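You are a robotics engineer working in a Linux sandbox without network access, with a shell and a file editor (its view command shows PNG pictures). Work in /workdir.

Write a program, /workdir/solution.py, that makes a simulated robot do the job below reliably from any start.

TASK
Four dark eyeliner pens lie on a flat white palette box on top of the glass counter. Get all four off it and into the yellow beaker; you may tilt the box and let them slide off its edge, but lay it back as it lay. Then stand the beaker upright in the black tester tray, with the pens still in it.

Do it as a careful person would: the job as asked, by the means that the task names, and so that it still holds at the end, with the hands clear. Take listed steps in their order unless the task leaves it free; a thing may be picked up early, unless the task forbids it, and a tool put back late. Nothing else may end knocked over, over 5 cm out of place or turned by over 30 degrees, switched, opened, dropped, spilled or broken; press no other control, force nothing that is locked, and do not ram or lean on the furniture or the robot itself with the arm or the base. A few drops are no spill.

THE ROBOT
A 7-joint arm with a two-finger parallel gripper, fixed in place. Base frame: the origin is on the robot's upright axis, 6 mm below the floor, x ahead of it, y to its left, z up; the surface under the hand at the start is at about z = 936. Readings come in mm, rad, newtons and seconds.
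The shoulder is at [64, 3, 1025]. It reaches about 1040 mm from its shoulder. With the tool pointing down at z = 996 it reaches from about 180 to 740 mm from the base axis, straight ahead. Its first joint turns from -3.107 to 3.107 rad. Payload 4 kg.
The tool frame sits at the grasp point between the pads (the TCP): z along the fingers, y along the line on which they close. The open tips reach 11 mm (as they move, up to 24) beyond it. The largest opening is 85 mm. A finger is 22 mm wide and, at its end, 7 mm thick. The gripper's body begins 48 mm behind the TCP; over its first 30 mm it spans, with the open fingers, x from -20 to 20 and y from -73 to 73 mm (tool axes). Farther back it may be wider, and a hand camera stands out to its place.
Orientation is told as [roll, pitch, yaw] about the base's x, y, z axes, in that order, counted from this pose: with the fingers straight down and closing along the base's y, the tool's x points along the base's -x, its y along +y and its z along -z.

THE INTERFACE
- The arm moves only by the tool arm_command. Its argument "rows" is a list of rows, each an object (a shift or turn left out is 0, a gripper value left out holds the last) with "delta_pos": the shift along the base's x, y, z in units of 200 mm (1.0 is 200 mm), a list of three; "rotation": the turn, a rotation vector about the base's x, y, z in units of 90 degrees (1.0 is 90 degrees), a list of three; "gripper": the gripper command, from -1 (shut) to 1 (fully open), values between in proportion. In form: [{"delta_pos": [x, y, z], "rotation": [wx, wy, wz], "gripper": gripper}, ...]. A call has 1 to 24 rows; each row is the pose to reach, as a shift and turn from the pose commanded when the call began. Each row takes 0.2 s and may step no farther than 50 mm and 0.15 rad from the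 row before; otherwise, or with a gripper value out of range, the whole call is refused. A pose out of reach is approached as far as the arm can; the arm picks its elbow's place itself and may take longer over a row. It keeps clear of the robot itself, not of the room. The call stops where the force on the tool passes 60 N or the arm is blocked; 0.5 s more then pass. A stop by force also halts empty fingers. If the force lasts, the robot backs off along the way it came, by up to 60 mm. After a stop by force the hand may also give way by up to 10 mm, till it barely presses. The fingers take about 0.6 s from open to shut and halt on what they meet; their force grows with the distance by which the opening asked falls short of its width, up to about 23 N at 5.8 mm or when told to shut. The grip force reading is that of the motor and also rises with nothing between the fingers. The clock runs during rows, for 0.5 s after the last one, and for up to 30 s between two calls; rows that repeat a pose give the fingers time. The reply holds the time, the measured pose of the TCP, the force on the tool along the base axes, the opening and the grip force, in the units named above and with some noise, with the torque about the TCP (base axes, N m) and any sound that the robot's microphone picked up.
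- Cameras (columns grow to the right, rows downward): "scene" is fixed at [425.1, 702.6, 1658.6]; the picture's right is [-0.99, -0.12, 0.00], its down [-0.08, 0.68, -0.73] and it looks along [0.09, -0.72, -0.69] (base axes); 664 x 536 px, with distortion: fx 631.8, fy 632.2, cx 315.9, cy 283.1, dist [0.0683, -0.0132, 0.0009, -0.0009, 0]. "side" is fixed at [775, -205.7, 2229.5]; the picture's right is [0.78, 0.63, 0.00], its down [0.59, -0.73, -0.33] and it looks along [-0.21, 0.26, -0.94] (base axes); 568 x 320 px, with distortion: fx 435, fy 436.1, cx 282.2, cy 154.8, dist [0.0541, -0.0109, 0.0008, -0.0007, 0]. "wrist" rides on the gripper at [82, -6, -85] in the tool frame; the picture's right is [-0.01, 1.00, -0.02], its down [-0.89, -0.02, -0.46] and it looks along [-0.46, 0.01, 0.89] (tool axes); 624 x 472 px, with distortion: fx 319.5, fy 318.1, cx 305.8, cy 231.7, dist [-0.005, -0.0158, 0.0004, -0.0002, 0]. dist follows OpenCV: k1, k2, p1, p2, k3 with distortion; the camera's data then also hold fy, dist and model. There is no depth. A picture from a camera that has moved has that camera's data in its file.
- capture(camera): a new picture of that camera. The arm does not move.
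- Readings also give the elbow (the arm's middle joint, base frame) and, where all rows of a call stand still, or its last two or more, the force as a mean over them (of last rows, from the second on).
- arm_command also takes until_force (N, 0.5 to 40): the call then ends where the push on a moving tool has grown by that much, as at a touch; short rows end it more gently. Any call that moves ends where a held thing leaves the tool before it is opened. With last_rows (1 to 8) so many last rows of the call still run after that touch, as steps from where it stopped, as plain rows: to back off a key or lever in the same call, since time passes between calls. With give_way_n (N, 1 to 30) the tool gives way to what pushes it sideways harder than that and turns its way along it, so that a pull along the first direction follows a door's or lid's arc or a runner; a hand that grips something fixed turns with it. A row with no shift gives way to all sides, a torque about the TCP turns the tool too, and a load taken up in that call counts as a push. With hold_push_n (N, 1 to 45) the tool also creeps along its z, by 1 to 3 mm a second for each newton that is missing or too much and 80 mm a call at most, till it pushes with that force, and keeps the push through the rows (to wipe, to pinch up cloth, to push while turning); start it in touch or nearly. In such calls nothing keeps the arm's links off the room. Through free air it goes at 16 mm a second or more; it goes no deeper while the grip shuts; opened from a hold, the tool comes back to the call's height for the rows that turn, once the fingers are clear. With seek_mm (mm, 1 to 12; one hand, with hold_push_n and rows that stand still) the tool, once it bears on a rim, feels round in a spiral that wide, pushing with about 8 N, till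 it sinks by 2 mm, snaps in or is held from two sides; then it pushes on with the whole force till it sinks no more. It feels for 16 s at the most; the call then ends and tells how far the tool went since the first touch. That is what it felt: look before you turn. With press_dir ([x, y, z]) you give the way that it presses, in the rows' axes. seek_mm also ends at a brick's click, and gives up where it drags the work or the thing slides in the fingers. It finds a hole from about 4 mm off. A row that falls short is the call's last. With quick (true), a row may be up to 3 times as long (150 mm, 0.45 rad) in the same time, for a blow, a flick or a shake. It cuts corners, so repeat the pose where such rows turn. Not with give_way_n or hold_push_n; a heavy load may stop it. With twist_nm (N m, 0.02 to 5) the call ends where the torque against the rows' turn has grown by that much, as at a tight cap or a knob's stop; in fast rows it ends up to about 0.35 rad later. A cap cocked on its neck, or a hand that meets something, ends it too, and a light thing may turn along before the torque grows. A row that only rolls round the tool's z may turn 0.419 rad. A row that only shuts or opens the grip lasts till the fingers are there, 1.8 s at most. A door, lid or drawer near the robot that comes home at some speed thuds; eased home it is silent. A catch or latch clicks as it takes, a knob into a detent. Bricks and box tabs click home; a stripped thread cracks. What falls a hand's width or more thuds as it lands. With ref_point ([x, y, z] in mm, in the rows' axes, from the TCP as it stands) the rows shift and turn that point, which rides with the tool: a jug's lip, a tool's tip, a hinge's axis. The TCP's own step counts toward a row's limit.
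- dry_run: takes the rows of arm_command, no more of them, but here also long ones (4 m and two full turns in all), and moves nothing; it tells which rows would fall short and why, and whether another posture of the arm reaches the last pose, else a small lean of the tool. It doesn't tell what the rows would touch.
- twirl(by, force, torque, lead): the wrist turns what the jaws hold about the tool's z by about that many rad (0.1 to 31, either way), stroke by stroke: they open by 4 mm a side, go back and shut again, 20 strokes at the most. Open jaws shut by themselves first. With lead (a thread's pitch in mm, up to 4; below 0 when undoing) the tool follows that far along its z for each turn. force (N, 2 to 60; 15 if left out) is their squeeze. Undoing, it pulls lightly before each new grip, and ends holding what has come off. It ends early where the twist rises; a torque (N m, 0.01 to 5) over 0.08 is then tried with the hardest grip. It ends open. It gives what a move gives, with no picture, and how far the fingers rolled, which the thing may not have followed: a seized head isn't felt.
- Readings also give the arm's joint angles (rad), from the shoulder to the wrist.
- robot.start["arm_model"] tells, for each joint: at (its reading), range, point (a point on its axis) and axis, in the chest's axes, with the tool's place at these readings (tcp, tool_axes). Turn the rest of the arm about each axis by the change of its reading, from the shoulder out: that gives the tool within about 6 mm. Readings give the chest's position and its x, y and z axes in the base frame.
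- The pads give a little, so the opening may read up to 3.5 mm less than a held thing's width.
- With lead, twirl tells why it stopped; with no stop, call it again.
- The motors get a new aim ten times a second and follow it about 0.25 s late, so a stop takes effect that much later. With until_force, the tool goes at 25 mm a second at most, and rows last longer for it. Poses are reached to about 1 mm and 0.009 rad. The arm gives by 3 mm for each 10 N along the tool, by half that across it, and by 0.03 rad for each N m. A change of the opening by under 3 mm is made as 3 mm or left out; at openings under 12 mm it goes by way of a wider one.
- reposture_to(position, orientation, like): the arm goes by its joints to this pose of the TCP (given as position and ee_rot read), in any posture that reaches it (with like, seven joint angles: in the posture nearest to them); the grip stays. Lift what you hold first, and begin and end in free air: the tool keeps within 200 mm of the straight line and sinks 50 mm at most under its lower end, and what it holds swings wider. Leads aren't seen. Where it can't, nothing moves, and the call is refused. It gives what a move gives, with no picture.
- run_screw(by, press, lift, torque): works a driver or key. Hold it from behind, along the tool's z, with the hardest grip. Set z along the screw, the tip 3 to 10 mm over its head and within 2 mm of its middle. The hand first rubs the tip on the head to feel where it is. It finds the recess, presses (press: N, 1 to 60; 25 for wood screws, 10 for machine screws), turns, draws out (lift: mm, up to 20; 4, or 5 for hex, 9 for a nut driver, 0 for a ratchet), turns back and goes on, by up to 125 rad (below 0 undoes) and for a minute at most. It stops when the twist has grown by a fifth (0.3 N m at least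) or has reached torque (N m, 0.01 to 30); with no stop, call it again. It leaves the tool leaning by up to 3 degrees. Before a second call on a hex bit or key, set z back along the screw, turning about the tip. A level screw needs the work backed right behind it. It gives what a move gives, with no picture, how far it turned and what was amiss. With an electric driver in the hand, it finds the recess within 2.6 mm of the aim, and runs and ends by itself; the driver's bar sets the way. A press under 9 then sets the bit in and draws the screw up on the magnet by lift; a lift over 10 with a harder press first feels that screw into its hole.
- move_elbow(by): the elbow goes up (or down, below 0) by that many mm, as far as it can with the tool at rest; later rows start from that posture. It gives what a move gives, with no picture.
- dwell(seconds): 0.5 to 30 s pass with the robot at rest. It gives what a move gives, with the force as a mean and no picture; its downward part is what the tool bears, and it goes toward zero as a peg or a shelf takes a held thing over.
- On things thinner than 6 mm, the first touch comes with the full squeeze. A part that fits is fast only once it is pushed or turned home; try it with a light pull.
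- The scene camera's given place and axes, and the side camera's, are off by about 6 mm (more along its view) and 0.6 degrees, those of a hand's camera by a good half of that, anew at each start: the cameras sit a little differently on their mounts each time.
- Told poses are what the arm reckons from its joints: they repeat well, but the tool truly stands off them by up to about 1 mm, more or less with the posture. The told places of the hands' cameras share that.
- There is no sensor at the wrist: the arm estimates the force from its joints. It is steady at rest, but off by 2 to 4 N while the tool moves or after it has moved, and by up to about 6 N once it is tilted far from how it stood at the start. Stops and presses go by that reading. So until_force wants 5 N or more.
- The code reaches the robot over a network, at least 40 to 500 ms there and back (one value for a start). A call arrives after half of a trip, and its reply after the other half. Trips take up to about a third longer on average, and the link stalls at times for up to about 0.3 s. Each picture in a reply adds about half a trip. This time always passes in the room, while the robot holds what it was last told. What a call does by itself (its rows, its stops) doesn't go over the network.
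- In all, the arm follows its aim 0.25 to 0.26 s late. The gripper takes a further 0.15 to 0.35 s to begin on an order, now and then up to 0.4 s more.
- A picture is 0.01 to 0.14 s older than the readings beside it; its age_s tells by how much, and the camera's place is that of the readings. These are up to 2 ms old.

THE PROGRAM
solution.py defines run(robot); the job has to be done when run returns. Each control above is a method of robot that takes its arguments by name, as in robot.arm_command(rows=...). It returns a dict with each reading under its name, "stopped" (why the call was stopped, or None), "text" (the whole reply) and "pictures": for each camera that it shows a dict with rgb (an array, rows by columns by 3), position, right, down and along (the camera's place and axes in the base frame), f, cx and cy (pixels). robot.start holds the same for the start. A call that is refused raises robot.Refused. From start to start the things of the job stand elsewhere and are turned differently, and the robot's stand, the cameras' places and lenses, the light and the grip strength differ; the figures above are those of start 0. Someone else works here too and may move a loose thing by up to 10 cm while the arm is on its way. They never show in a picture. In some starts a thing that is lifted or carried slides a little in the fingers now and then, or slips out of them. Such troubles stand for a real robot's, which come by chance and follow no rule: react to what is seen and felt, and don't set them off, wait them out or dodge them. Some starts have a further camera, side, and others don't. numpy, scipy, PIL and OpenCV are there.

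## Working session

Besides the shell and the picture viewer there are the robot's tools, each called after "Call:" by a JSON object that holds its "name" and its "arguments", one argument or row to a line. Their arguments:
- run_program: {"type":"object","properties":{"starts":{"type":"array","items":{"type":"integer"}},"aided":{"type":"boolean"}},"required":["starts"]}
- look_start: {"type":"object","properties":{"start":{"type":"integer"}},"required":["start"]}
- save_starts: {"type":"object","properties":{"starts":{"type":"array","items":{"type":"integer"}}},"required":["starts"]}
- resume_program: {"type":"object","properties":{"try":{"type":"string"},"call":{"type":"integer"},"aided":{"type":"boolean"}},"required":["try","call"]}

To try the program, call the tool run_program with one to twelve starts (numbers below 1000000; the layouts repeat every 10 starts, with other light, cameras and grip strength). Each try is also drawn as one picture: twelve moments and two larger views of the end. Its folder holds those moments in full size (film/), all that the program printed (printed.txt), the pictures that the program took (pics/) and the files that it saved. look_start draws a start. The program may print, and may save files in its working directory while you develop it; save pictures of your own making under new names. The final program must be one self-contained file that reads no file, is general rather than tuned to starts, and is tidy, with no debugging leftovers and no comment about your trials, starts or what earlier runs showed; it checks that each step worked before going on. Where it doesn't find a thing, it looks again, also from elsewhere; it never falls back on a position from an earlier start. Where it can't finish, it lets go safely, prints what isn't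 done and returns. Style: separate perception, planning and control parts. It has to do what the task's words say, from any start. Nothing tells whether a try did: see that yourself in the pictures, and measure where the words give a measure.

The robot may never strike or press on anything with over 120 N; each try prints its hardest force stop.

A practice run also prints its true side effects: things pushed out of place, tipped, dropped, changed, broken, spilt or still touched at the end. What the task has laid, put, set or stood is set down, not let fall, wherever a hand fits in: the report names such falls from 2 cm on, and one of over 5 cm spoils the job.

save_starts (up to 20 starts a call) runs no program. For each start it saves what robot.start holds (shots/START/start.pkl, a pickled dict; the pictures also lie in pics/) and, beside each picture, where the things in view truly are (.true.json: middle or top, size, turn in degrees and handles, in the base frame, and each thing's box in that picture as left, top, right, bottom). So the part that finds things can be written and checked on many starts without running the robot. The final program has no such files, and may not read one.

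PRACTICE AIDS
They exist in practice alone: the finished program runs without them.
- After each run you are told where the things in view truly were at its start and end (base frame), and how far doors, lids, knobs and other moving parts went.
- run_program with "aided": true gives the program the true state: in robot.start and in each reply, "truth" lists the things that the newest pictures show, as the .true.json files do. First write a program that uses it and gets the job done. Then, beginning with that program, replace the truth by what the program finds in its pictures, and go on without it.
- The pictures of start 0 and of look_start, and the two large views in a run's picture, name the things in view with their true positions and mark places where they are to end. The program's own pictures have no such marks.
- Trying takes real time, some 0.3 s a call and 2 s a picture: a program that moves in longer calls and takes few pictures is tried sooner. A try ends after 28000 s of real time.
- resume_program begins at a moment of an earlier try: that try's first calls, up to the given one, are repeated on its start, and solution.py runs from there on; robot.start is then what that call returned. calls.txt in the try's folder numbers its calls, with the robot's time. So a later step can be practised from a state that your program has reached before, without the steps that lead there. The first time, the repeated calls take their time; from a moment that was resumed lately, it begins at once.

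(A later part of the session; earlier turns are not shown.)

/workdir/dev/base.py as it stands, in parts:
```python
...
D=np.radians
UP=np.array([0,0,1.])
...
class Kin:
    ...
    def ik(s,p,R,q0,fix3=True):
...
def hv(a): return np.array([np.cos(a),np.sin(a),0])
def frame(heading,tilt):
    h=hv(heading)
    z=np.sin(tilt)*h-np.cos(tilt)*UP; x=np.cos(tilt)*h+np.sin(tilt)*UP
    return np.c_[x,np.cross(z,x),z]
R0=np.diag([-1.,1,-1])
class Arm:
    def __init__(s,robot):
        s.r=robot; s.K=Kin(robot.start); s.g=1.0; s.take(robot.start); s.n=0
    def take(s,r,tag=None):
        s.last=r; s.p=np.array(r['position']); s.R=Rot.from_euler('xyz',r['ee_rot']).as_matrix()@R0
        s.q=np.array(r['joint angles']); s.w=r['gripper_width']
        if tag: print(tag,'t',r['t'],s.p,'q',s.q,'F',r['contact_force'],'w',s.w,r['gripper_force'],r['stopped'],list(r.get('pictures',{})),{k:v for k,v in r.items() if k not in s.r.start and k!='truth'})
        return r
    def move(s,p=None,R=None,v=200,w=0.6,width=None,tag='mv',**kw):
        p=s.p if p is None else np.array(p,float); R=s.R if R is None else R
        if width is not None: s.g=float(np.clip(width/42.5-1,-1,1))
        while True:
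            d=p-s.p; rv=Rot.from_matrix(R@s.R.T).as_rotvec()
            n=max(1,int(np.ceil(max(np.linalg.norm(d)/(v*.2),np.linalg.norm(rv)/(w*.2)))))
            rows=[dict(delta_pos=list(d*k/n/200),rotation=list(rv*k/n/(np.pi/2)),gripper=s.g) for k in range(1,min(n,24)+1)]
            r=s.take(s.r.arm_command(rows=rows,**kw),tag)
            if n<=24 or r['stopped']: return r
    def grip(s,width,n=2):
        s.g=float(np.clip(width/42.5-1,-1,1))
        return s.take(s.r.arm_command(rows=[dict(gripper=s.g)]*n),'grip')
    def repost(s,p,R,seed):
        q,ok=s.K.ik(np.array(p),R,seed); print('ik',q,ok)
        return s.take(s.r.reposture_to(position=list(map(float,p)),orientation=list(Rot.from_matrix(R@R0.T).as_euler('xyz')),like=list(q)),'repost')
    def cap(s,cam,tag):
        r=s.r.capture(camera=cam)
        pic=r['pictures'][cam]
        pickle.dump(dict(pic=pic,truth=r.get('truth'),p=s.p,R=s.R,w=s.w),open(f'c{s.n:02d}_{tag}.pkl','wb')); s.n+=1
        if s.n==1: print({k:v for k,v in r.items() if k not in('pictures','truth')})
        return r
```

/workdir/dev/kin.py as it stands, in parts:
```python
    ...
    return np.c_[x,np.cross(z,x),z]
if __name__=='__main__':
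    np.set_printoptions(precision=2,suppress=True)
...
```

```bash
cd /workdir; ls runs/002_start0 runs/002_start0/pics | head -70; head -c 14000 runs/002_start0/printed.txt | sed -e "s/\"joints allow a turn about the tool's z of\": //" | cut -c1-330 | head -70; du -sh runs
```

```text
runs/002_start0:
c00_survey.pkl
c01_tray.pkl
c02_beaker.pkl
c03_box.pkl
c04_pre.pkl
c05_held.pkl
c06_preins.pkl
c07_above.pkl
c08_ins.pkl
c09_after.pkl
c10_box.pkl
c11_pre.pkl
c12_held.pkl
c13_preins.pkl
c14_above.pkl
c15_ins.pkl
c16_after.pkl
c17_box.pkl
c18_pre.pkl
c19_held.pkl
c20_preins.pkl
c21_above.pkl
c22_ins.pkl
c23_after.pkl
c24_box.pkl
calls.txt
film
film.png
pics
printed.txt
solution.py

runs/002_start0/pics:
000_scene.json
000_scene.png
000_side.json
000_side.png
000_wrist.json
000_wrist.png
003_wrist.json
003_wrist.png
005_wrist.json
005_wrist.png
008_wrist.json
008_wrist.png
010_wrist.json
010_wrist.png
013_wrist.json
013_wrist.png
019_wrist.json
019_wrist.png
023_wrist.json
023_wrist.png
025_wrist.json
025_wrist.png
028_scene.json
028_scene.png
032_wrist.json
032_wrist.png
035_wrist.json
035_wrist.png
037_wrist.json
037_wrist.png
043_wrist.json
043_wrist.png
047_wrist.json
047_wrist.png
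050_wrist.json
050_wrist.png
pens [([424.0, 133.0, 959.0], -142.0, 90), ([451.0, 154.0, 959.0], -142.0, 90), ([477.0, 175.0, 958.0], -142.0, 90), ([504.0, 196.0, 958.0], -142.0, 90)]
ik [ 0.38  0.16  0.    1.25 -0.    1.26  0.  ] True
repost t 8.0 [ 538.3  194.7 1215.5] q [ 0.43  0.15  0.06  1.25 -0.02  1.26  0.02] F [-0.1, 0.4, -1.1] w 85.2 0.1 None [] {}
{'stopped': None, 'text': 'taken', 'taken': ''}
pens [([424.0, 133.0, 959.0], -142.0, 90), ([451.0, 154.0, 959.0], -142.0, 90), ([477.0, 175.0, 958.0], -142.0, 90), ([504.0, 196.0, 958.0], -142.0, 90)]
mv t 10.5 [ 549.1   16.5 1106.4] q [ 0.22  0.09  0.21  1.68 -0.03  0.9   0.03] F [-0.8, -0.2, -0.9] w 85.2 0.0 None [] {[3.142, -2.967]}
pens [([424.0, 133.0, 959.0], -142.0, 90), ([451.0, 154.0, 959.0], -142.0, 90), ([477.0, 175.0, 958.0], -142.0, 90), ([504.0, 196.0, 958.0], -142.0, 90)]
mv t 14.1 [ 704.4  251.  1096.2] q [ 0.37  0.46  0.01  1.33 -0.02  0.66  0.01] F [-1.3, 0.3, -2.0] w 85.2 0.2 None [] {[3.665, -3.665]}
pens [([424.0, 133.0, 959.0], -142.0, 90), ([451.0, 154.0, 959.0], -142.0, 90), ([477.0, 175.0, 958.0], -142.0, 90), ([504.0, 196.0, 958.0], -142.0, 90)]
overbox t 18.3 [ 430.6  208.5 1067.7] q [ 1.28  0.33  0.56  1.56  0.36  1.35 -1.73] F [-2.2, 0.0, -0.7] w 85.2 0.0 None [] {[2.618, -5.061]}
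pens [([424.0, 133.0, 959.0], -142.0, 90), ([451.0, 154.0, 959.0], -142.0, 90), ([477.0, 175.0, 958.0], -142.0, 90), ([504.0, 196.0, 958.0], -142.0, 90)]
pre t 20.6 [ 473.9  235.4 1004. ] q [ 1.18  0.5   0.54  1.53  0.29  1.21 -1.72] F [-1.0, -0.3, -1.9] w 30.0 0.1 None [] {[2.443, -5.236]}
pens [([424.0, 133.0, 959.0], -142.0, 90), ([451.0, 154.0, 959.0], -142.0, 90), ([477.0, 175.0, 958.0], -142.0, 90), ([504.0, 196.0, 958.0], -142.0, 90)]
touch t 25.0 [473.5 234.3 977.8] q [ 1.18  0.53  0.53  1.57  0.29  1.14 -1.74] F [-2.4, -0.5, 0.3] w 30.0 0.2 stopped in row 16: the force on the tool changed by as much as was asked; the commanded pose now lies on the row's line, as far along as the tool got [] {[2.443, -5.236], 'stopped in row 16': "the force on the tool chang
touch dz [-0.35 -0.29 -0.98]
mv t 26.0 [473.5 234.5 980.1] q [ 1.19  0.52  0.54  1.58  0.3   1.13 -1.75] F [-2.0, 0.5, -1.7] w 30.0 0.0 None [] {[2.443, -5.236]}
grip t 27.6 [473.4 234.4 980.1] q [ 1.19  0.52  0.54  1.58  0.29  1.13 -1.75] F [-2.2, 0.4, -1.7] w 12.4 22.9 None [] {'mean force': [-2.21, 0.37, -1.74], [2.443, -5.236]}
Gt [-6.21 -0.31 21.94]
lift t 29.0 [ 473.   234.6 1020.1] q [ 1.19  0.48  0.54  1.51  0.3   1.24 -1.71] F [-1.3, -0.2, -1.4] w 12.4 22.7 None [] {[2.618, -5.236]}
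pens [([424.0, 133.0, 959.0], -142.0, 90), ([451.0, 154.0, 959.0], -142.0, 90), ([477.0, 175.0, 958.0], -142.0, 90), ([503.0, 196.0, 998.0], -142.0, 90)]
up t 31.0 [ 473.2  234.5 1154.9] q [ 1.16  0.42  0.54  1.15  0.31  1.62 -1.55] F [0.2, 0.2, -2.3] w 12.4 22.9 None [] {[2.443, -4.887]}
carry t 35.0 [ 686.7  245.6 1163.8] q [ 0.44  0.46  0.49  1.22 -0.9   1.08 -2.03] F [-0.2, 0.8, -0.7] w 12.4 23.0 None [] {[1.047, -6.109]}
pens [([424.0, 133.0, 959.0], -142.0, 90), ([451.0, 154.0, 959.0], -142.0, 90), ([477.0, 175.0, 958.0], -142.0, 90), ([692.0, 253.0, 1111.0], 120.0, 15)]
above t 37.3 [ 717.5  284.8 1163.9] q [ 0.47  0.57  0.52  1.04 -0.91  1.11 -2.13] F [-0.6, 0.7, -0.9] w 12.4 22.8 None [] {[0.873, -6.109]}
pens [([424.0, 133.0, 959.0], -142.0, 90), ([451.0, 154.0, 959.0], -142.0, 90), ([477.0, 175.0, 958.0], -142.0, 90), ([724.0, 293.0, 1110.0], 120.0, 13)]
insert t 43.8 [ 697.7  262.9 1053.8] q [ 0.43  0.56  0.42  1.41 -1.04  0.86 -1.8 ] F [0.3, 0.3, -1.0] w 12.4 22.4 None [] {[1.222, -6.283]}
pens [([424.0, 133.0, 959.0], -142.0, 90), ([451.0, 154.0, 959.0], -142.0, 90), ([477.0, 175.0, 958.0], -142.0, 90), ([704.0, 271.0, 999.0], 120.0, 12)]
grip t 46.1 [ 697.8  262.6 1053.7] q [ 0.43  0.56  0.41  1.41 -1.06  0.86 -1.79] F [-1.0, -0.2, -1.5] w 25.6 0.1 None [] {'mean force': [-0.96, -0.13, -1.45], [1.222, -6.283]}
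back t 47.5 [ 685.3  246.1 1095.5] q [ 0.42  0.49  0.44  1.39 -0.99  0.94 -1.86] F [-1.3, 0.7, -1.5] w 25.6 0.1 None [] {[1.222, -6.283]}
up t 48.7 [ 684.7  246.8 1154. ] q [ 0.43  0.46  0.48  1.24 -0.91  1.06 -2.01] F [1.0, -0.5, -0.7] w 25.6 0.1 None [] {[1.047, -6.109]}
pens [([424.0, 133.0, 959.0], -142.0, 90), ([451.0, 154.0, 959.0], -142.0, 90), ([477.0, 175.0, 958.0], -142.0, 90), ([721.0, 268.0, 996.0], 129.0, 24)]
overbox t 52.9 [ 430.3  207.  1069.7] q [ 1.22  0.31  0.47  1.57  0.39  1.35 -1.77] F [-1.7, -0.3, -0.3] w 25.6 0.1 None [] {[2.618, -5.061]}
pens [([424.0, 133.0, 959.0], -142.0, 90), ([451.0, 154.0, 959.0], -142.0, 90), ([477.0, 175.0, 958.0], -142.0, 90), ([721.0, 268.0, 996.0], 129.0, 24)]
pre t 54.9 [ 447.1  213.8 1003.1] q [ 1.17  0.42  0.46  1.64  0.36  1.19 -1.8 ] F [-0.9, -0.5, -1.8] w 29.6 0.0 None [] {[2.618, -5.236]}
pens [([424.0, 133.0, 959.0], -142.0, 90), ([451.0, 154.0, 959.0], -142.0, 90), ([477.0, 175.0, 958.0], -142.0, 90), ([721.0, 268.0, 996.0], 129.0, 24)]
touch t 59.4 [446.9 214.6 978.1] q [ 1.17  0.45  0.46  1.68  0.36  1.13 -1.83] F [-1.3, -0.5, -0.5] w 29.6 0.1 stopped in row 16: the force on the tool changed by as much as was asked; the commanded pose now lies on the row's line, as far along as the tool got [] {[2.618, -5.411], 'stopped in row 16': "the force on the tool chan
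touch dz [ 0.05  1.01 -0.68]
mv t 60.4 [446.9 214.4 980.7] q [ 1.17  0.45  0.46  1.68  0.36  1.13 -1.82] F [-1.2, 0.1, -1.5] w 29.6 0.1 None [] {[2.618, -5.411]}
grip t 62.0 [446.8 214.3 979.6] q [ 1.17  0.45  0.46  1.69  0.36  1.13 -1.82] F [-0.3, -0.2, -1.7] w 12.4 22.9 None [] {'mean force': [-0.49, -0.18, -1.69], [2.618, -5.411]}
Gt [-5.52  0.33 21.75]
lift t 63.3 [ 446.6  213.8 1020.1] q [ 1.17  0.4   0.46  1.61  0.37  1.24 -1.78] F [-1.7, -0.5, -2.0] w 12.4 22.6 None [] {[2.618, -5.236]}
pens [([424.0, 133.0, 959.0], -142.0, 90), ([451.0, 154.0, 959.0], -142.0, 90), ([477.0, 175.0, 999.0], -142.0, 90), ([721.0, 268.0, 996.0], 129.0, 24)]
up t 65.3 [ 446.1  214.2 1155.3] q [ 1.16  0.33  0.46  1.27  0.38  1.61 -1.62] F [-1.7, -1.1, -1.5] w 12.4 22.6 None [] {[1.571, -4.887]}
carry t 69.1 [ 714.6  224.8 1163.5] q [ 0.35  0.53  0.47  1.1  -0.92  1.15 -2.02] F [0.1, 0.0, -0.9] w 12.4 22.6 None [] {[1.047, -5.934]}
pens [([424.0, 133.0, 959.0], -142.0, 90), ([451.0, 154.0, 959.0], -142.0, 90), ([722.0, 235.0, 1108.0], 119.0, 8), ([721.0, 268.0, 996.0], 129.0, 24)]
above t 70.8 [ 744.3  264.9 1163.9] q [ 0.38  0.63  0.48  0.93 -0.92  1.17 -2.13] F [-0.1, 0.2, -1.3] w 12.4 22.7 None [] {[0.873, -5.934]}
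pens [([424.0, 133.0, 959.0], -142.0, 90), ([451.0, 154.0, 959.0], -142.0, 90), ([752.0, 275.0, 1109.0], 119.0, 8), ([721.0, 268.0, 996.0], 129.0, 24)]
insert t 73.0 [ 743.7  262.  1157. ] q [ 0.38  0.62  0.47  0.97 -0.92  1.13 -2.1 ] F [-0.5, 0.5, -0.7] w 12.4 22.7 stopped in row 3: the force on the tool changed by as much as was asked; the commanded pose now lies on the row's line, as far along as the tool got [] {[0.873, -5.934], 'stopped in row 3': "the force on the tool ch
pens [([424.0, 133.0, 959.0], -142.0, 90), ([451.0, 154.0, 959.0], -142.0, 90), ([752.0, 273.0, 1102.0], 119.0, 8), ([716.0, 265.0, 994.0], 132.0, 30)]
grip t 75.2 [ 743.1  263.2 1156.3] q [ 0.38  0.62  0.47  0.96 -0.92  1.15 -2.12] F [0.3, -1.1, -0.7] w 25.6 0.0 None [] {'mean force': [0.19, -0.7, -0.69], [0.873, -5.934], 'heard': 'thud'}
back t 76.6 [ 730.2  246.5 1197.5] q [ 0.35  0.58  0.48  0.89 -0.89  1.24 -2.16] F [1.3, 0.2, -1.1] w 25.6 0.0 None [] {[0.873, -5.76], 'heard': 'thud'}
up t 77.9 [ 730.3  246.7 1257.7] q [ 0.3   0.63  0.48  0.6  -0.88  1.42 -2.33] F [0.3, -0.6, -0.8] w 25.6 0.0 None [] {[0.698, -5.585]}
pens [([424.0, 133.0, 959.0], -142.0, 90), ([451.0, 154.0, 959.0], -142.0, 90), ([900.0, 491.0, 13.0], 58.0, 90), ([716.0, 264.0, 994.0], 132.0, 30)]
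overbox t 82.1 [ 429.6  207.8 1069.1] q [ 1.24  0.32  0.51  1.57  0.38  1.36 -1.75] F [-1.1, -0.2, -0.7] w 25.6 0.0 None [] {[2.618, -5.061]}
pens [([424.0, 133.0, 959.0], -142.0, 90), ([451.0, 154.0, 959.0], -142.0, 90), ([900.0, 491.0, 13.0], 58.0, 90), ([716.0, 264.0, 994.0], 132.0, 30)]
pre t 84.3 [505.5 245.6 975.3] q [ 1.08  0.7   0.55  1.29  0.17  1.37 -1.95] F [-2.4, -0.4, 1.5] w 32.0 0.0 stopped in row 6: the force on the tool passed its limit at 100 N (the readings are from after the stop); the commanded pose is now the measured one [] {[1.92, -5.585], 'stops so far': '1, the hardest at 100 N', 'stopped i
pens [([451.0, 154.0, 956.0], -148.0, 90), ([479.0, 172.0, 956.0], -148.0, 90), ([900.0, 491.0, 13.0], 58.0, 90), ([716.0, 264.0, 994.0], 132.0, 30)]
touch t 86.2 [507.1 244.3 975.9] q [ 1.07  0.7   0.55  1.29  0.17  1.37 -1.94] F [-0.7, 0.7, 1.4] w 30.0 0.0 stopped in row 3: the force on the tool changed by as much as was asked; the commanded pose now lies on the row's line, as far along as the tool got [] {[1.92, -5.585], 'stops so far': '1, the hardest at 100 N', 'stopped 
touch dz [-434.43 -220.75  942.12]
mv t 87.1 [505.5 243.6 976.9] q [ 1.07  0.7   0.55  1.29  0.17  1.38 -1.95] F [-1.9, -0.5, -1.8] w 29.6 0.0 None [] {[1.92, -5.585], 'stops so far': '1, the hardest at 100 N'}
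grip t 88.9 [505.7 243.7 977. ] q [ 1.07  0.7   0.55  1.29  0.17  1.38 -1.95] F [-1.3, -0.7, -1.6] w 0.0 18.4 None [] {'mean force': [-1.56, -0.66, -1.62], [1.92, -5.585], 'stops so far': '1, the hardest at 100 N'}
Gt [-573.5  -439.62  802.09]
lift t 90.3 [ 505.7  243.5 1016.7] q [ 1.07  0.67  0.56  1.21  0.18  1.48 -1.92] F [-1.2, -1.7, -0.9] w 0.0 18.4 None [] {[2.094, -5.411], 'stops so far': '1, the hardest at 100 N'}
pens [([451.0, 154.0, 957.0], -148.0, 90), ([480.0, 172.0, 957.0], -148.0, 90), ([900.0, 491.0, 13.0], 58.0, 90), ([716.0, 264.0, 994.0], 132.0, 30)]
up t 92.4 [ 505.6  243.  1154.8] q [ 1.    0.64  0.57  0.8   0.2   1.87 -1.76] F [-1.3, 0.4, -1.6] w 0.0 18.5 None [] {[1.745, -5.061], 'stops so far': '1, the hardest at 100 N'}
carry t 102.2 [-154.7 -158.8 1145.4] q [ 0.61 -0.28  3.05  1.37  0.14  2.05  0.41] F [0.5, 0.5, -0.5] w 0.0 18.5 None [] {'out of reach, approached as far as the arm can': 'row 20 (row 20: joint 3, 6 at its end (1 is at the shoulder); short by 19.0 mm and 0.035 rad)', [3.316, -2.618], 'stops so far': '1, the hardest at 100 N'}
pens [([451.0, 154.0, 957.0], -148.0, 90), ([480.0, 172.0, 957.0], -148.0, 90), ([900.0, 491.0, 13.0], 58.0, 90), ([716.0, 264.0, 994.0], 132.0, 30)]
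above t 103.6 [-154.7 -158.8 1145.4] q [ 0.61 -0.28  3.05  1.37  0.14  2.05  0.41] F [0.5, 0.5, -0.6] w 0.0 18.6 None [] {'out of reach, approached as far as the arm can': 'row 1 (row 1: joint 3, 6 at its end (1 is at the shoulder); short by 33.0 mm and 0.07 rad)', [3.316, -2.618], 'stops so far': '1, the hardest at 100 N'}
pens [([451.0, 154.0, 957.0], -148.0, 90), ([480.0, 172.0, 957.0], -148.0, 90), ([900.0, 491.0, 13.0], 58.0, 90), ([716.0, 264.0, 994.0], 132.0, 30)]
insert t 108.1 [-179.6 -216.2 1097.1] q [ 0.7  -0.49  3.06  1.25  0.13  2.05  0.24] F [-0.3, 0.6, -1.1] w 0.0 18.6 None [] {'out of reach, approached as far as the arm can': 'row 9 (row 9: joint 3, 6 at its end (1 is at the shoulder); short by 10.0 mm and 0.017 rad)', [3.142, -2.793], 'stops so far': '1, the hardest at 100 N'}
47M	runs
```

View /workdir/runs/002_start0/film.png

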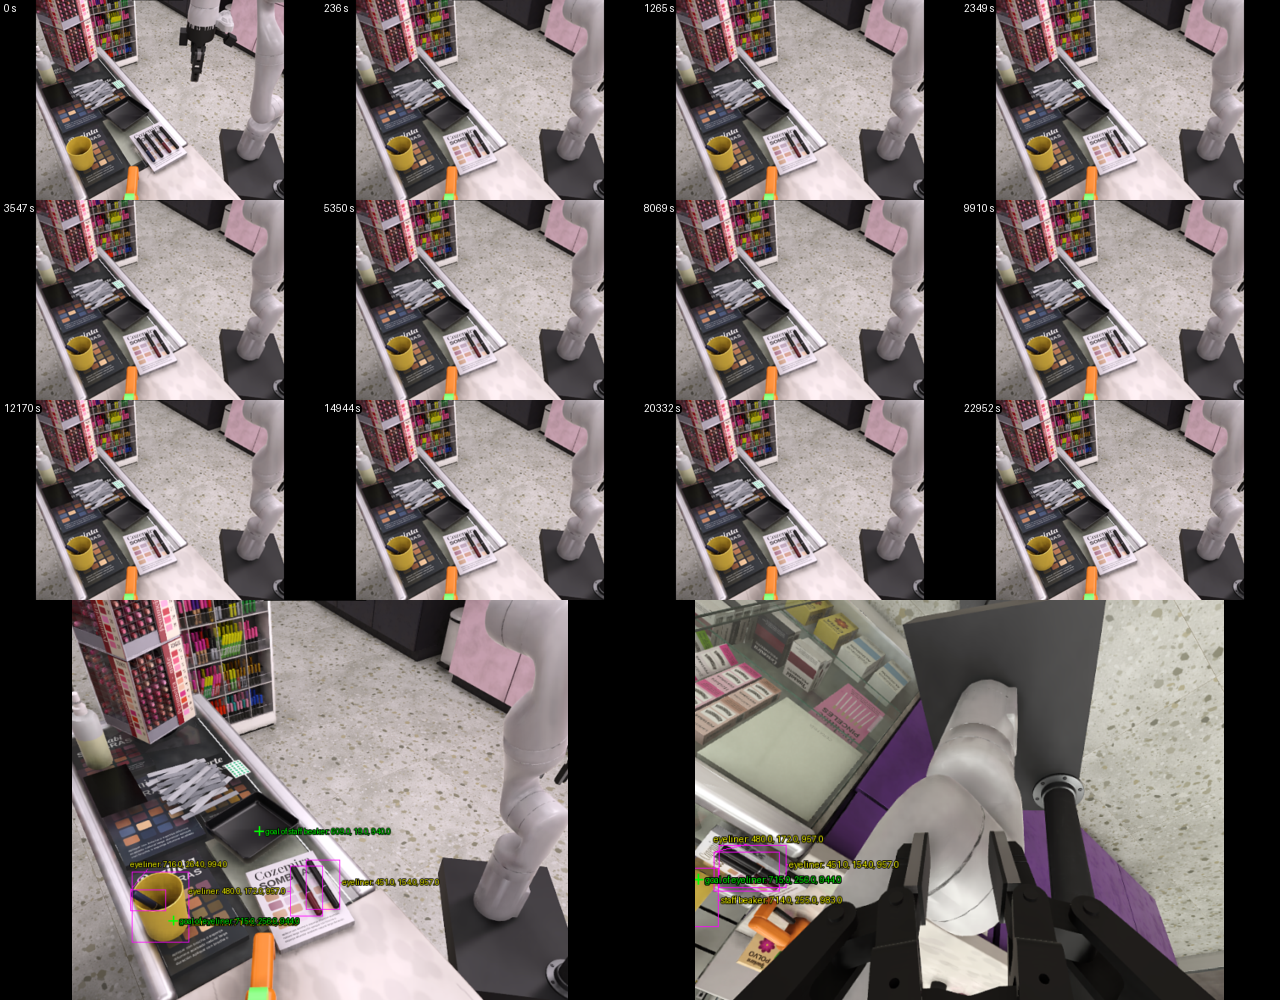

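```bash
cd /workdir; head -c 30000 runs/002_start0/printed.txt > /tmp/p && mv /tmp/p runs/002_start0/printed.txt; head -40 runs/002_start0/calls.txt | cut -c1-150 | head -8; cat > dev/mont.py <<'E'
import sys,pickle,glob,cv2,numpy as np
def mont(ims,out,cols=3,scale=1.0,labels=None):
    H=max(i.shape[0] for i in ims);W=max(i.shape[1] for i in ims)
    rows=(len(ims)+cols-1)//cols
    M=np.zeros((H*rows,W*cols,3),np.uint8)
    for k,im in enumerate(ims):
        if im.ndim==2: im=np.dstack([im]*3)
        y,x=(k//cols)*H,(k%cols)*W
        M[y:y+im.shape[0],x:x+im.shape[1]]=im
        if labels: cv2.putText(M,str(labels[k]),(x+4,y+int(16/scale)),0,.55/scale,(255,0,0),max(1,int(1.5/scale)))
    if scale!=1: M=cv2.resize(M,None,fx=scale,fy=scale,interpolation=cv2.INTER_AREA)
    cv2.imwrite(out,M[...,::-1])
if __name__=='__main__':
    fs=sys.argv[3:]
    ims=[pickle.load(open(f,'rb'))['pic']['rgb'] if f.endswith('pkl') else cv2.imread(f)[...,::-1] for f in fs]
    mont(ims,'pics/m.png',int(sys.argv[1]),float(sys.argv[2]),[f.split('/')[-1][:-4] for f in fs])
E
python3 dev/mont.py 3 0.85 runs/002_start0/c0[0-79]*.pkl
```

```text
1 8.0 s reposture_to
2 8.3 s capture
3 10.5 s arm_command
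4 10.8 s capture
5 14.1 s arm_command
6 14.3 s capture
7 18.3 s arm_command
8 18.6 s capture
```

View /workdir/pics/m.png

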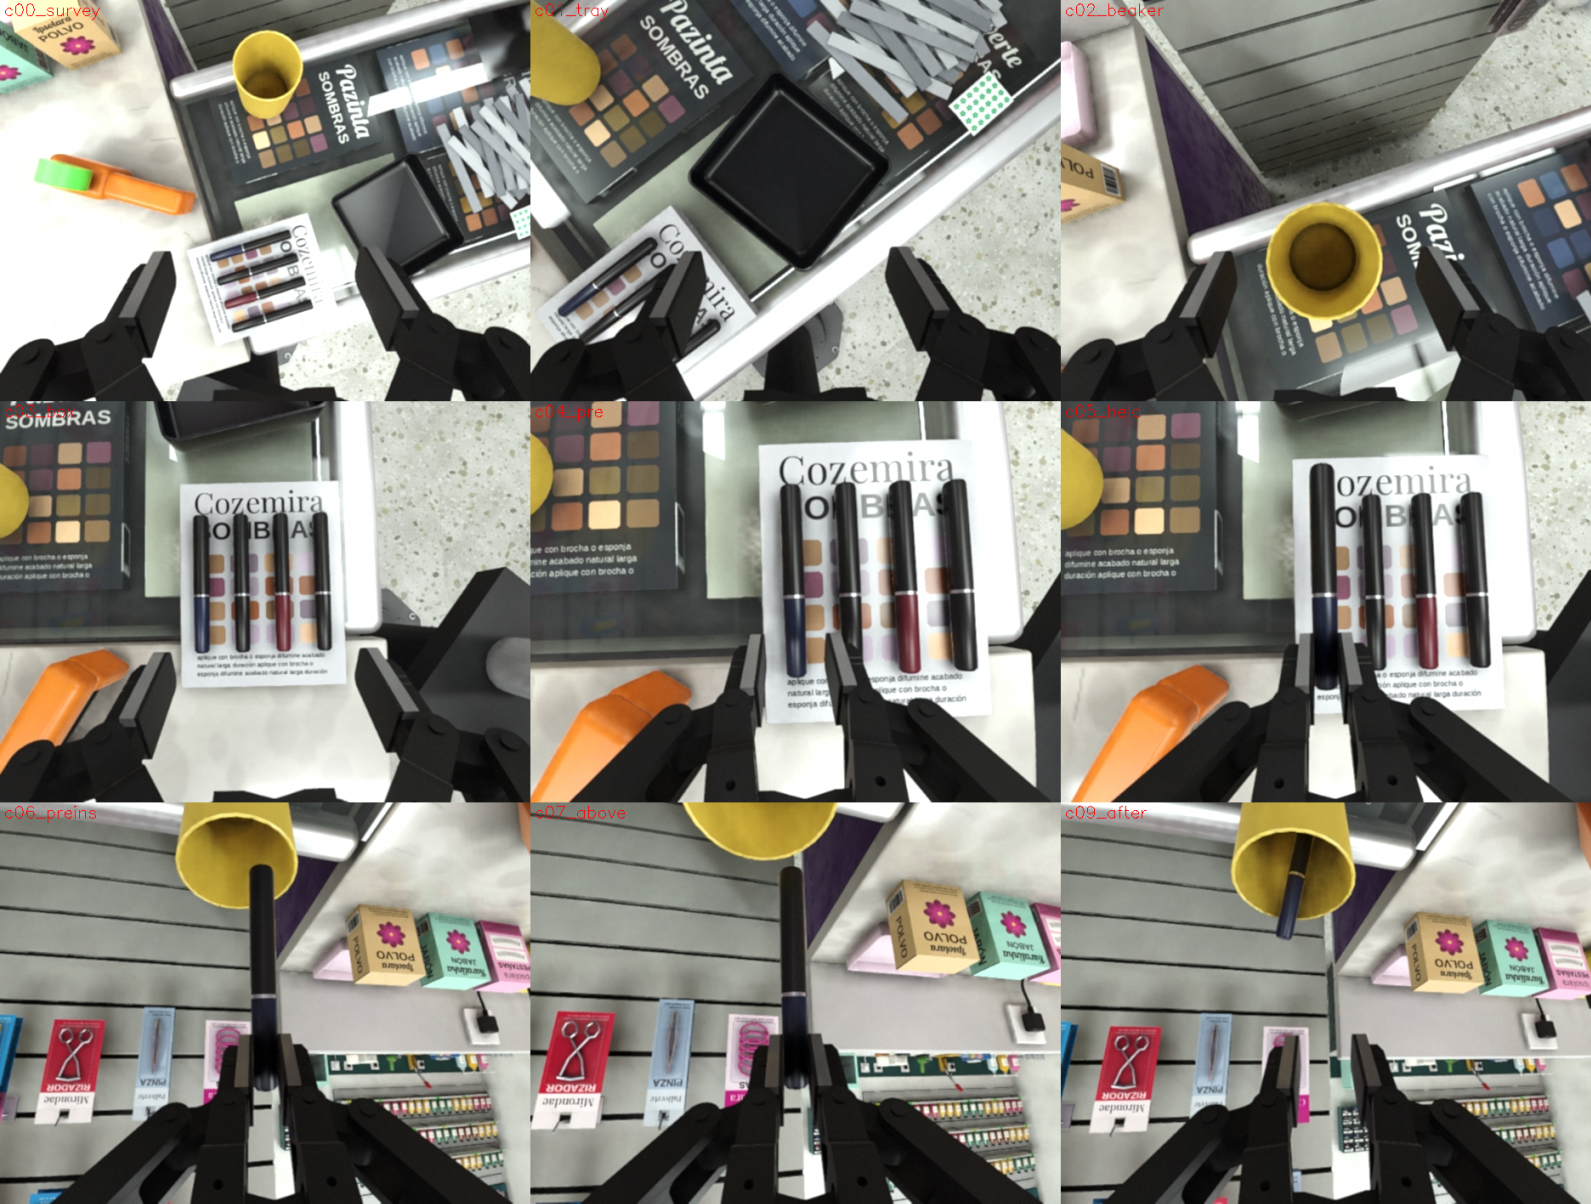

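```bash
cd /workdir; cat > /tmp/a.py <<'E'
import pickle,glob,numpy as np
np.set_printoptions(precision=1,suppress=True,linewidth=200)
for f in sorted(glob.glob('runs/002_start0/c*.pkl'))[4:17]:
    d=pickle.load(open(f,'rb'))
    R,p=d['R'],d['p']
    pens=[t for t in d['truth'] if t['name']=='eyeliner']
    t=min(pens,key=lambda t:np.linalg.norm(t['centre']-p))
    print(f[-14:],'tooltilt',np.degrees(np.arccos(-R[2,2])).round(1),'yz',np.degrees(R[2,1]).round(1),R.T@(t['centre']-p),t['tilt'],t['yaw'], R.T@(d['pic']['position']-p))
E
python3 /tmp/a.py; python3 dev/mont.py 3 0.7 runs/002_start0/c08*.pkl runs/002_start0/c1[2-6]*.pkl
```

```text
t0/c04_pre.pkl tooltilt 29.8 yz 0.0 [20.2  0.3 64.6] 90 -142.0 [ 81.5  -5.2 -85. ]
0/c05_held.pkl tooltilt 30.0 yz -0.3 [31.3  0.4 43.6] 90 -142.0 [ 81.4  -5.5 -84.7]
c06_preins.pkl tooltilt 45.2 yz 0.0 [31.1  0.6 43.6] 15 120.0 [ 81.5  -5.6 -85.2]
/c07_above.pkl tooltilt 44.8 yz -0.2 [30.6  0.2 45.6] 13 120.0 [ 81.1  -5.2 -85.6]
t0/c08_ins.pkl tooltilt 44.8 yz -0.2 [31.3  0.3 46.1] 12 120.0 [-550.7  485.1 -307.9]
/c09_after.pkl tooltilt 45.0 yz 0.2 [ 84.1 -15.6 139.4] 24 129.0 [ 81.5  -5.6 -84.9]
t0/c10_box.pkl tooltilt 30.2 yz -0.5 [ -8.6  17.7 122.9] 90 -142.0 [ 81.4  -5.5 -84.8]
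t0/c11_pre.pkl tooltilt 30.0 yz 0.3 [19.8 -0.2 63.6] 90 -142.0 [ 81.6  -5.3 -85.2]
0/c12_held.pkl tooltilt 29.9 yz 0.3 [32.2 -0.1 42.9] 90 -142.0 [ 81.2  -5.4 -85.4]
c13_preins.pkl tooltilt 45.0 yz 0.1 [30.4  0.5 48.1] 8 119.0 [ 81.4  -4.8 -84.8]
/c14_above.pkl tooltilt 45.0 yz 0.0 [29.8  0.3 47.8] 8 119.0 [ 81.3  -5.4 -85.2]
t0/c15_ins.pkl tooltilt 45.2 yz -0.4 [29.3  0.8 48.5] 8 119.0 [-460.3  520.4 -254. ]
/c16_after.pkl tooltilt 44.8 yz 0.0 [182.6  22.  190.3] 30 132.0 [ 81.4  -5.4 -85.5]
```

View /workdir/pics/m.png

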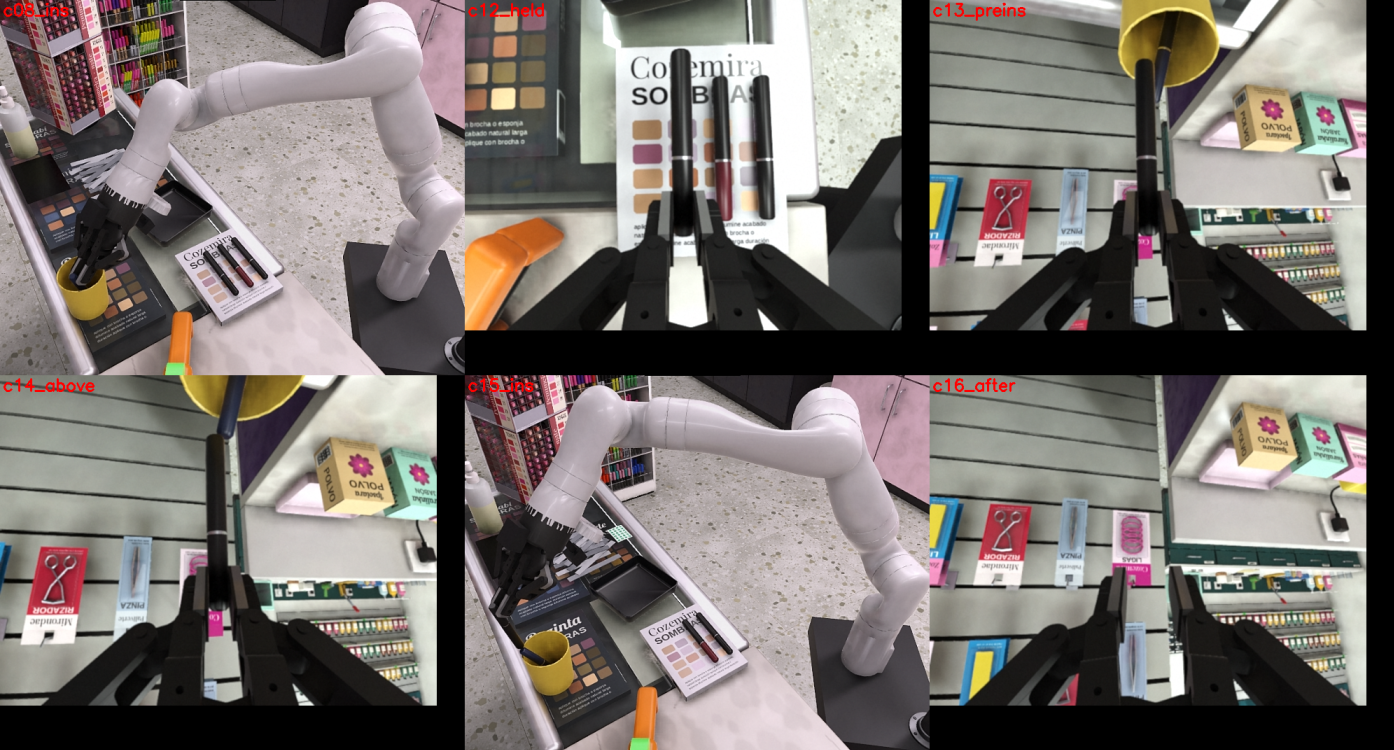

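```bash
cd /workdir; python3 - <<'E'
s=open('dev/base.py').read()
s=s[:s.index('class Arm:')]+'''
class Quit(Exception): pass
class Arm:
    def __init__(s,robot):
        s.r=robot; s.K=Kin(robot.start); s.g=1.0; s.calls=0; s.n=0; s.hook=None; s.take(robot.start)
    def take(s,r,tag=None):
        s.calls+=1
        s.last=r; s.p=np.array(r['position']); s.R=Rot.from_euler('xyz',r['ee_rot']).as_matrix()@R0
        s.q=np.array(r['joint angles']); s.w=r['gripper_width']
        if tag: print(tag,'t',r['t'],s.p,'q',s.q,'F',r['contact_force'],'w',s.w,r['gripper_force'],(r['stopped'] or '')[:90],{k:v for k,v in r.items() if k not in s.r.start and k[:6] not in('joints','stoppe','mean f')})
        if s.hook: s.hook(r)
        if s.calls>160 or r['t']>420: raise Quit('budget')
        return r
    def move(s,p=None,R=None,v=200,w=0.7,width=None,tag='mv',**kw):
        p=s.p if p is None else np.array(p,float); R=s.R if R is None else R
        if p[2]<935 or not 200<np.hypot(*p[:2])<1000: raise Quit(f'bad target {p}')
        if width is not None: s.g=float(np.clip(width/42.5-1,-1,1))
        for _ in range(3):
            d=p-s.p; rv=Rot.from_matrix(R@s.R.T).as_rotvec()
            n=max(1,int(np.ceil(max(np.linalg.norm(d)/(v*.2),np.linalg.norm(rv)/(w*.2)))))
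            rows=[dict(delta_pos=list(d*k/n/200),rotation=list(rv*k/n/(np.pi/2)),gripper=s.g) for k in range(1,min(n,24)+1)]
            r=s.take(s.r.arm_command(rows=rows,**kw),tag)
            if n<=24 or r['stopped']: break
        return r
    def grip(s,width,n=2):
        s.g=float(np.clip(width/42.5-1,-1,1))
        return s.take(s.r.arm_command(rows=[dict(gripper=s.g)]*n),'grip')
    def repost(s,p,R,seed):
        q,ok=s.K.ik(np.array(p),R,seed)
        return s.take(s.r.reposture_to(position=list(map(float,p)),orientation=list(Rot.from_matrix(R@R0.T).as_euler('xyz')),like=list(q)),'repost')
    def cap(s,cam,tag):
        r=s.r.capture(camera=cam)
        pic=r['pictures'][cam]
        pickle.dump(dict(pic=pic,truth=r.get('truth'),p=s.p,R=s.R,w=s.w),open(f'c{s.n:02d}_{tag}.pkl','wb')); s.n+=1
        if s.hook: s.hook(r)
        return r
'''
open('dev/base.py','w').write(s)
E
cat > dev/aided2.py <<'E'
def run(robot):
    try: job(robot)
    except Quit as e: print('QUIT',e)
    print('\n'*3+'.'*10)
def job(robot):
    A=Arm(robot)
    W={'pens':[]}
    def upd(r):
        t=r.get('truth')
        if not t: return
        for x in t:
            n=x['name']
            if n in ('staff beaker','black tester tray','price gun') or (n=='eyeshadow palette box' and x['centre'][2]>920):
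                if n in W and np.linalg.norm(np.subtract(W[n]['centre'],x['centre']))>2: print('  MOVED',n,W[n]['centre'],x['centre'],x['yaw'],x['tilt'],A.R.T@(x['centre']-A.p))
                W[n]=x
        pens=[x for x in t if x['name']=='eyeliner']
        for x in pens:
            if not any(x['centre']==y['centre'] for y in W['pens']):
                print('  pen',x['centre'],x['yaw'],x['tilt'],'tool',A.R.T@(x['centre']-A.p))
        W['pens']=pens
    A.hook=upd
    upd(robot.start)
    c=np.mean([x['centre'] for x in W['pens']],0); z0=W['staff beaker']['foot_top_z'][0]
    h=D(W['pens'][0]['yaw']+90)
    B=lambda: np.array(W['staff beaker']['centre'])
    T=lambda: np.array(W['black tester tray']['centre'])
    azi=lambda P: np.arctan2(P[1],P[0]-60)
    az=azi(B())
    A.repost(np.r_[(B()-hv(az)*210)[:2],z0+290],frame(az,D(27)),[az,.2,0,1.3,0,1.2,0])
    A.cap('wrist','survey'); A.cap('scene','survey')
    if 'black tester tray' not in W:
        t=[x for x in robot.start['truth'] if x['name']=='tester tray'][0]; W['black tester tray']=dict(centre=t['top'])
    def traylook():
        A.move(np.r_[(T()-hv(azi(T()))*70)[:2],z0+170],frame(azi(T()),D(27)),width=85); A.cap('wrist','tray')
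    def toplook():
        R=frame(azi(B()),D(38))
        A.move(np.r_[B()[:2],z0+280]-R@[82,-5,-85],R,width=85,tag='top'); A.cap('wrist','top')
    traylook()
    g=D(30); lean=D(8)
    for i in range(5):
        toplook()
        pens=[x for x in W['pens'] if np.linalg.norm((x['centre']-B())[:2])>40 and x['centre'][2]>z0+15]
        if not pens: break
        c=np.mean([x['centre'] for x in pens],0)
        A.move(c-hv(h)*55+UP*130,frame(h,g),tag='overbox'); A.cap('wrist','box')
        for k in range(2):
            pens=[x for x in W['pens'] if np.linalg.norm((x['centre']-B())[:2])>40 and x['centre'][2]>z0+15]
            pen=max(pens,key=lambda x:np.hypot(*x['centre'][:2])); L=pen['size'][2]
            if k and np.linalg.norm(P-pen['centre'])<2: break
            P=np.array(pen['centre'])
            hp=D(pen['yaw']+90)
            if abs(hp-h)>D(40): raise Quit('turned pen')
            R=frame(hp,g); u=hv(hp)
            Gt=np.array([-11,0,24.])+R.T@UP*5.5+R.T@u*3
            G=P-u*(L/2-16)
            A.move(G-R@Gt+UP*30,R,width=30,tag='pre'); A.cap('wrist','pre')
        A.move(G-R@Gt-UP*6,R,v=15,until_force=5,tag='touch')
        print('touch dz',A.p-(G-R@Gt))
        A.move(A.p+UP*1.0,v=20)
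        A.grip(0)
        Gt=A.R.T@(G-A.p); ut=A.R.T@u; tip=Gt+ut*(L-16); print('Gt',Gt)
        def lost():
            if A.w<8 or A.last['stopped'] and 'force' not in A.last['stopped']:
                print('LOST'); A.cap('wrist','lost'); A.grip(85,4); A.cap('scene','lost'); A.move(np.r_[A.p[:2],z0+200]); return True
        A.move(A.p+UP*40,v=80,tag='lift')
        if lost(): continue
        A.cap('wrist','held')
        top=W['staff beaker']['foot_top_z'][1]
        hi=azi(B())+D(30); Ri=frame(hi+np.pi,-(np.pi/2-g-lean)); ui=Ri@ut
        side=np.cross(UP,hv(hi))
        A.move(np.r_[A.p[:2],z0+130],tag='up')
        if lost(): continue
        A.move(np.r_[B()[:2],top+15]-hv(hi)*85-Ri@tip,Ri,tag='carry')
        if lost(): continue
        A.cap('wrist','preins')
        offs=[(-12,17),(-12,-17),(-12,17),(-12,-17),(-20,0),(0,20),(0,-20)]
        for off in offs[i:i+3]:
            f=np.r_[B()[:2],z0+10]+hv(hi)*off[0]+side*off[1]
            A.move(np.r_[f[:2],top+30]-Ri@tip,Ri,v=100,tag='above')
            if A.w<8: break
            A.move(f-Ri@tip,Ri,v=50,until_force=6,tag='insert')
            if (A.p+A.R@tip)[2]<z0+40: break
        else: raise Quit('no way in')
        if lost(): continue
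        A.cap('wrist','ins')
        A.grip(26,3)
        A.move(A.p-Ri[:,2]*40+UP*25,v=80,tag='back')
        A.move(A.p+UP*50,tag='up')
    traylook()
    toplook()
    azb=azi(B())
    R=frame(azb,D(65)); G=np.r_[B()[:2],z0+58]-hv(azb)*4
    A.move(G-R[:,2]*90+UP*50,R)
    A.move(G-R[:,2]*90,R); A.cap('wrist','prebeaker')
    G2=np.r_[B()[:2],z0+58]-hv(azb)*4
    if np.linalg.norm(G2-G)>2: G=G2; A.move(G-R[:,2]*90,R)
    A.move(G,R,v=40,until_force=7); A.cap('wrist','around')
    A.grip(0)
    A.move(A.p+UP*42,v=60); A.cap('wrist','heldb'); A.cap('scene','heldb')
    azt=azi(T()); R=frame(azt,D(65))
    A.move(np.r_[T()[:2],A.p[2]]-hv(azt)*4,R,v=100); A.cap('wrist','overtray')
    A.move(A.p-UP*46,v=20,until_force=6,tag='setdown')
    A.grip(85,3)
    A.move(A.p-R[:,2]*90,v=60); A.cap('wrist','end')
    A.move(A.p+UP*100)
    toplook()
E
cat dev/base.py dev/aided2.py > solution.py
```

```text
(no output)
```

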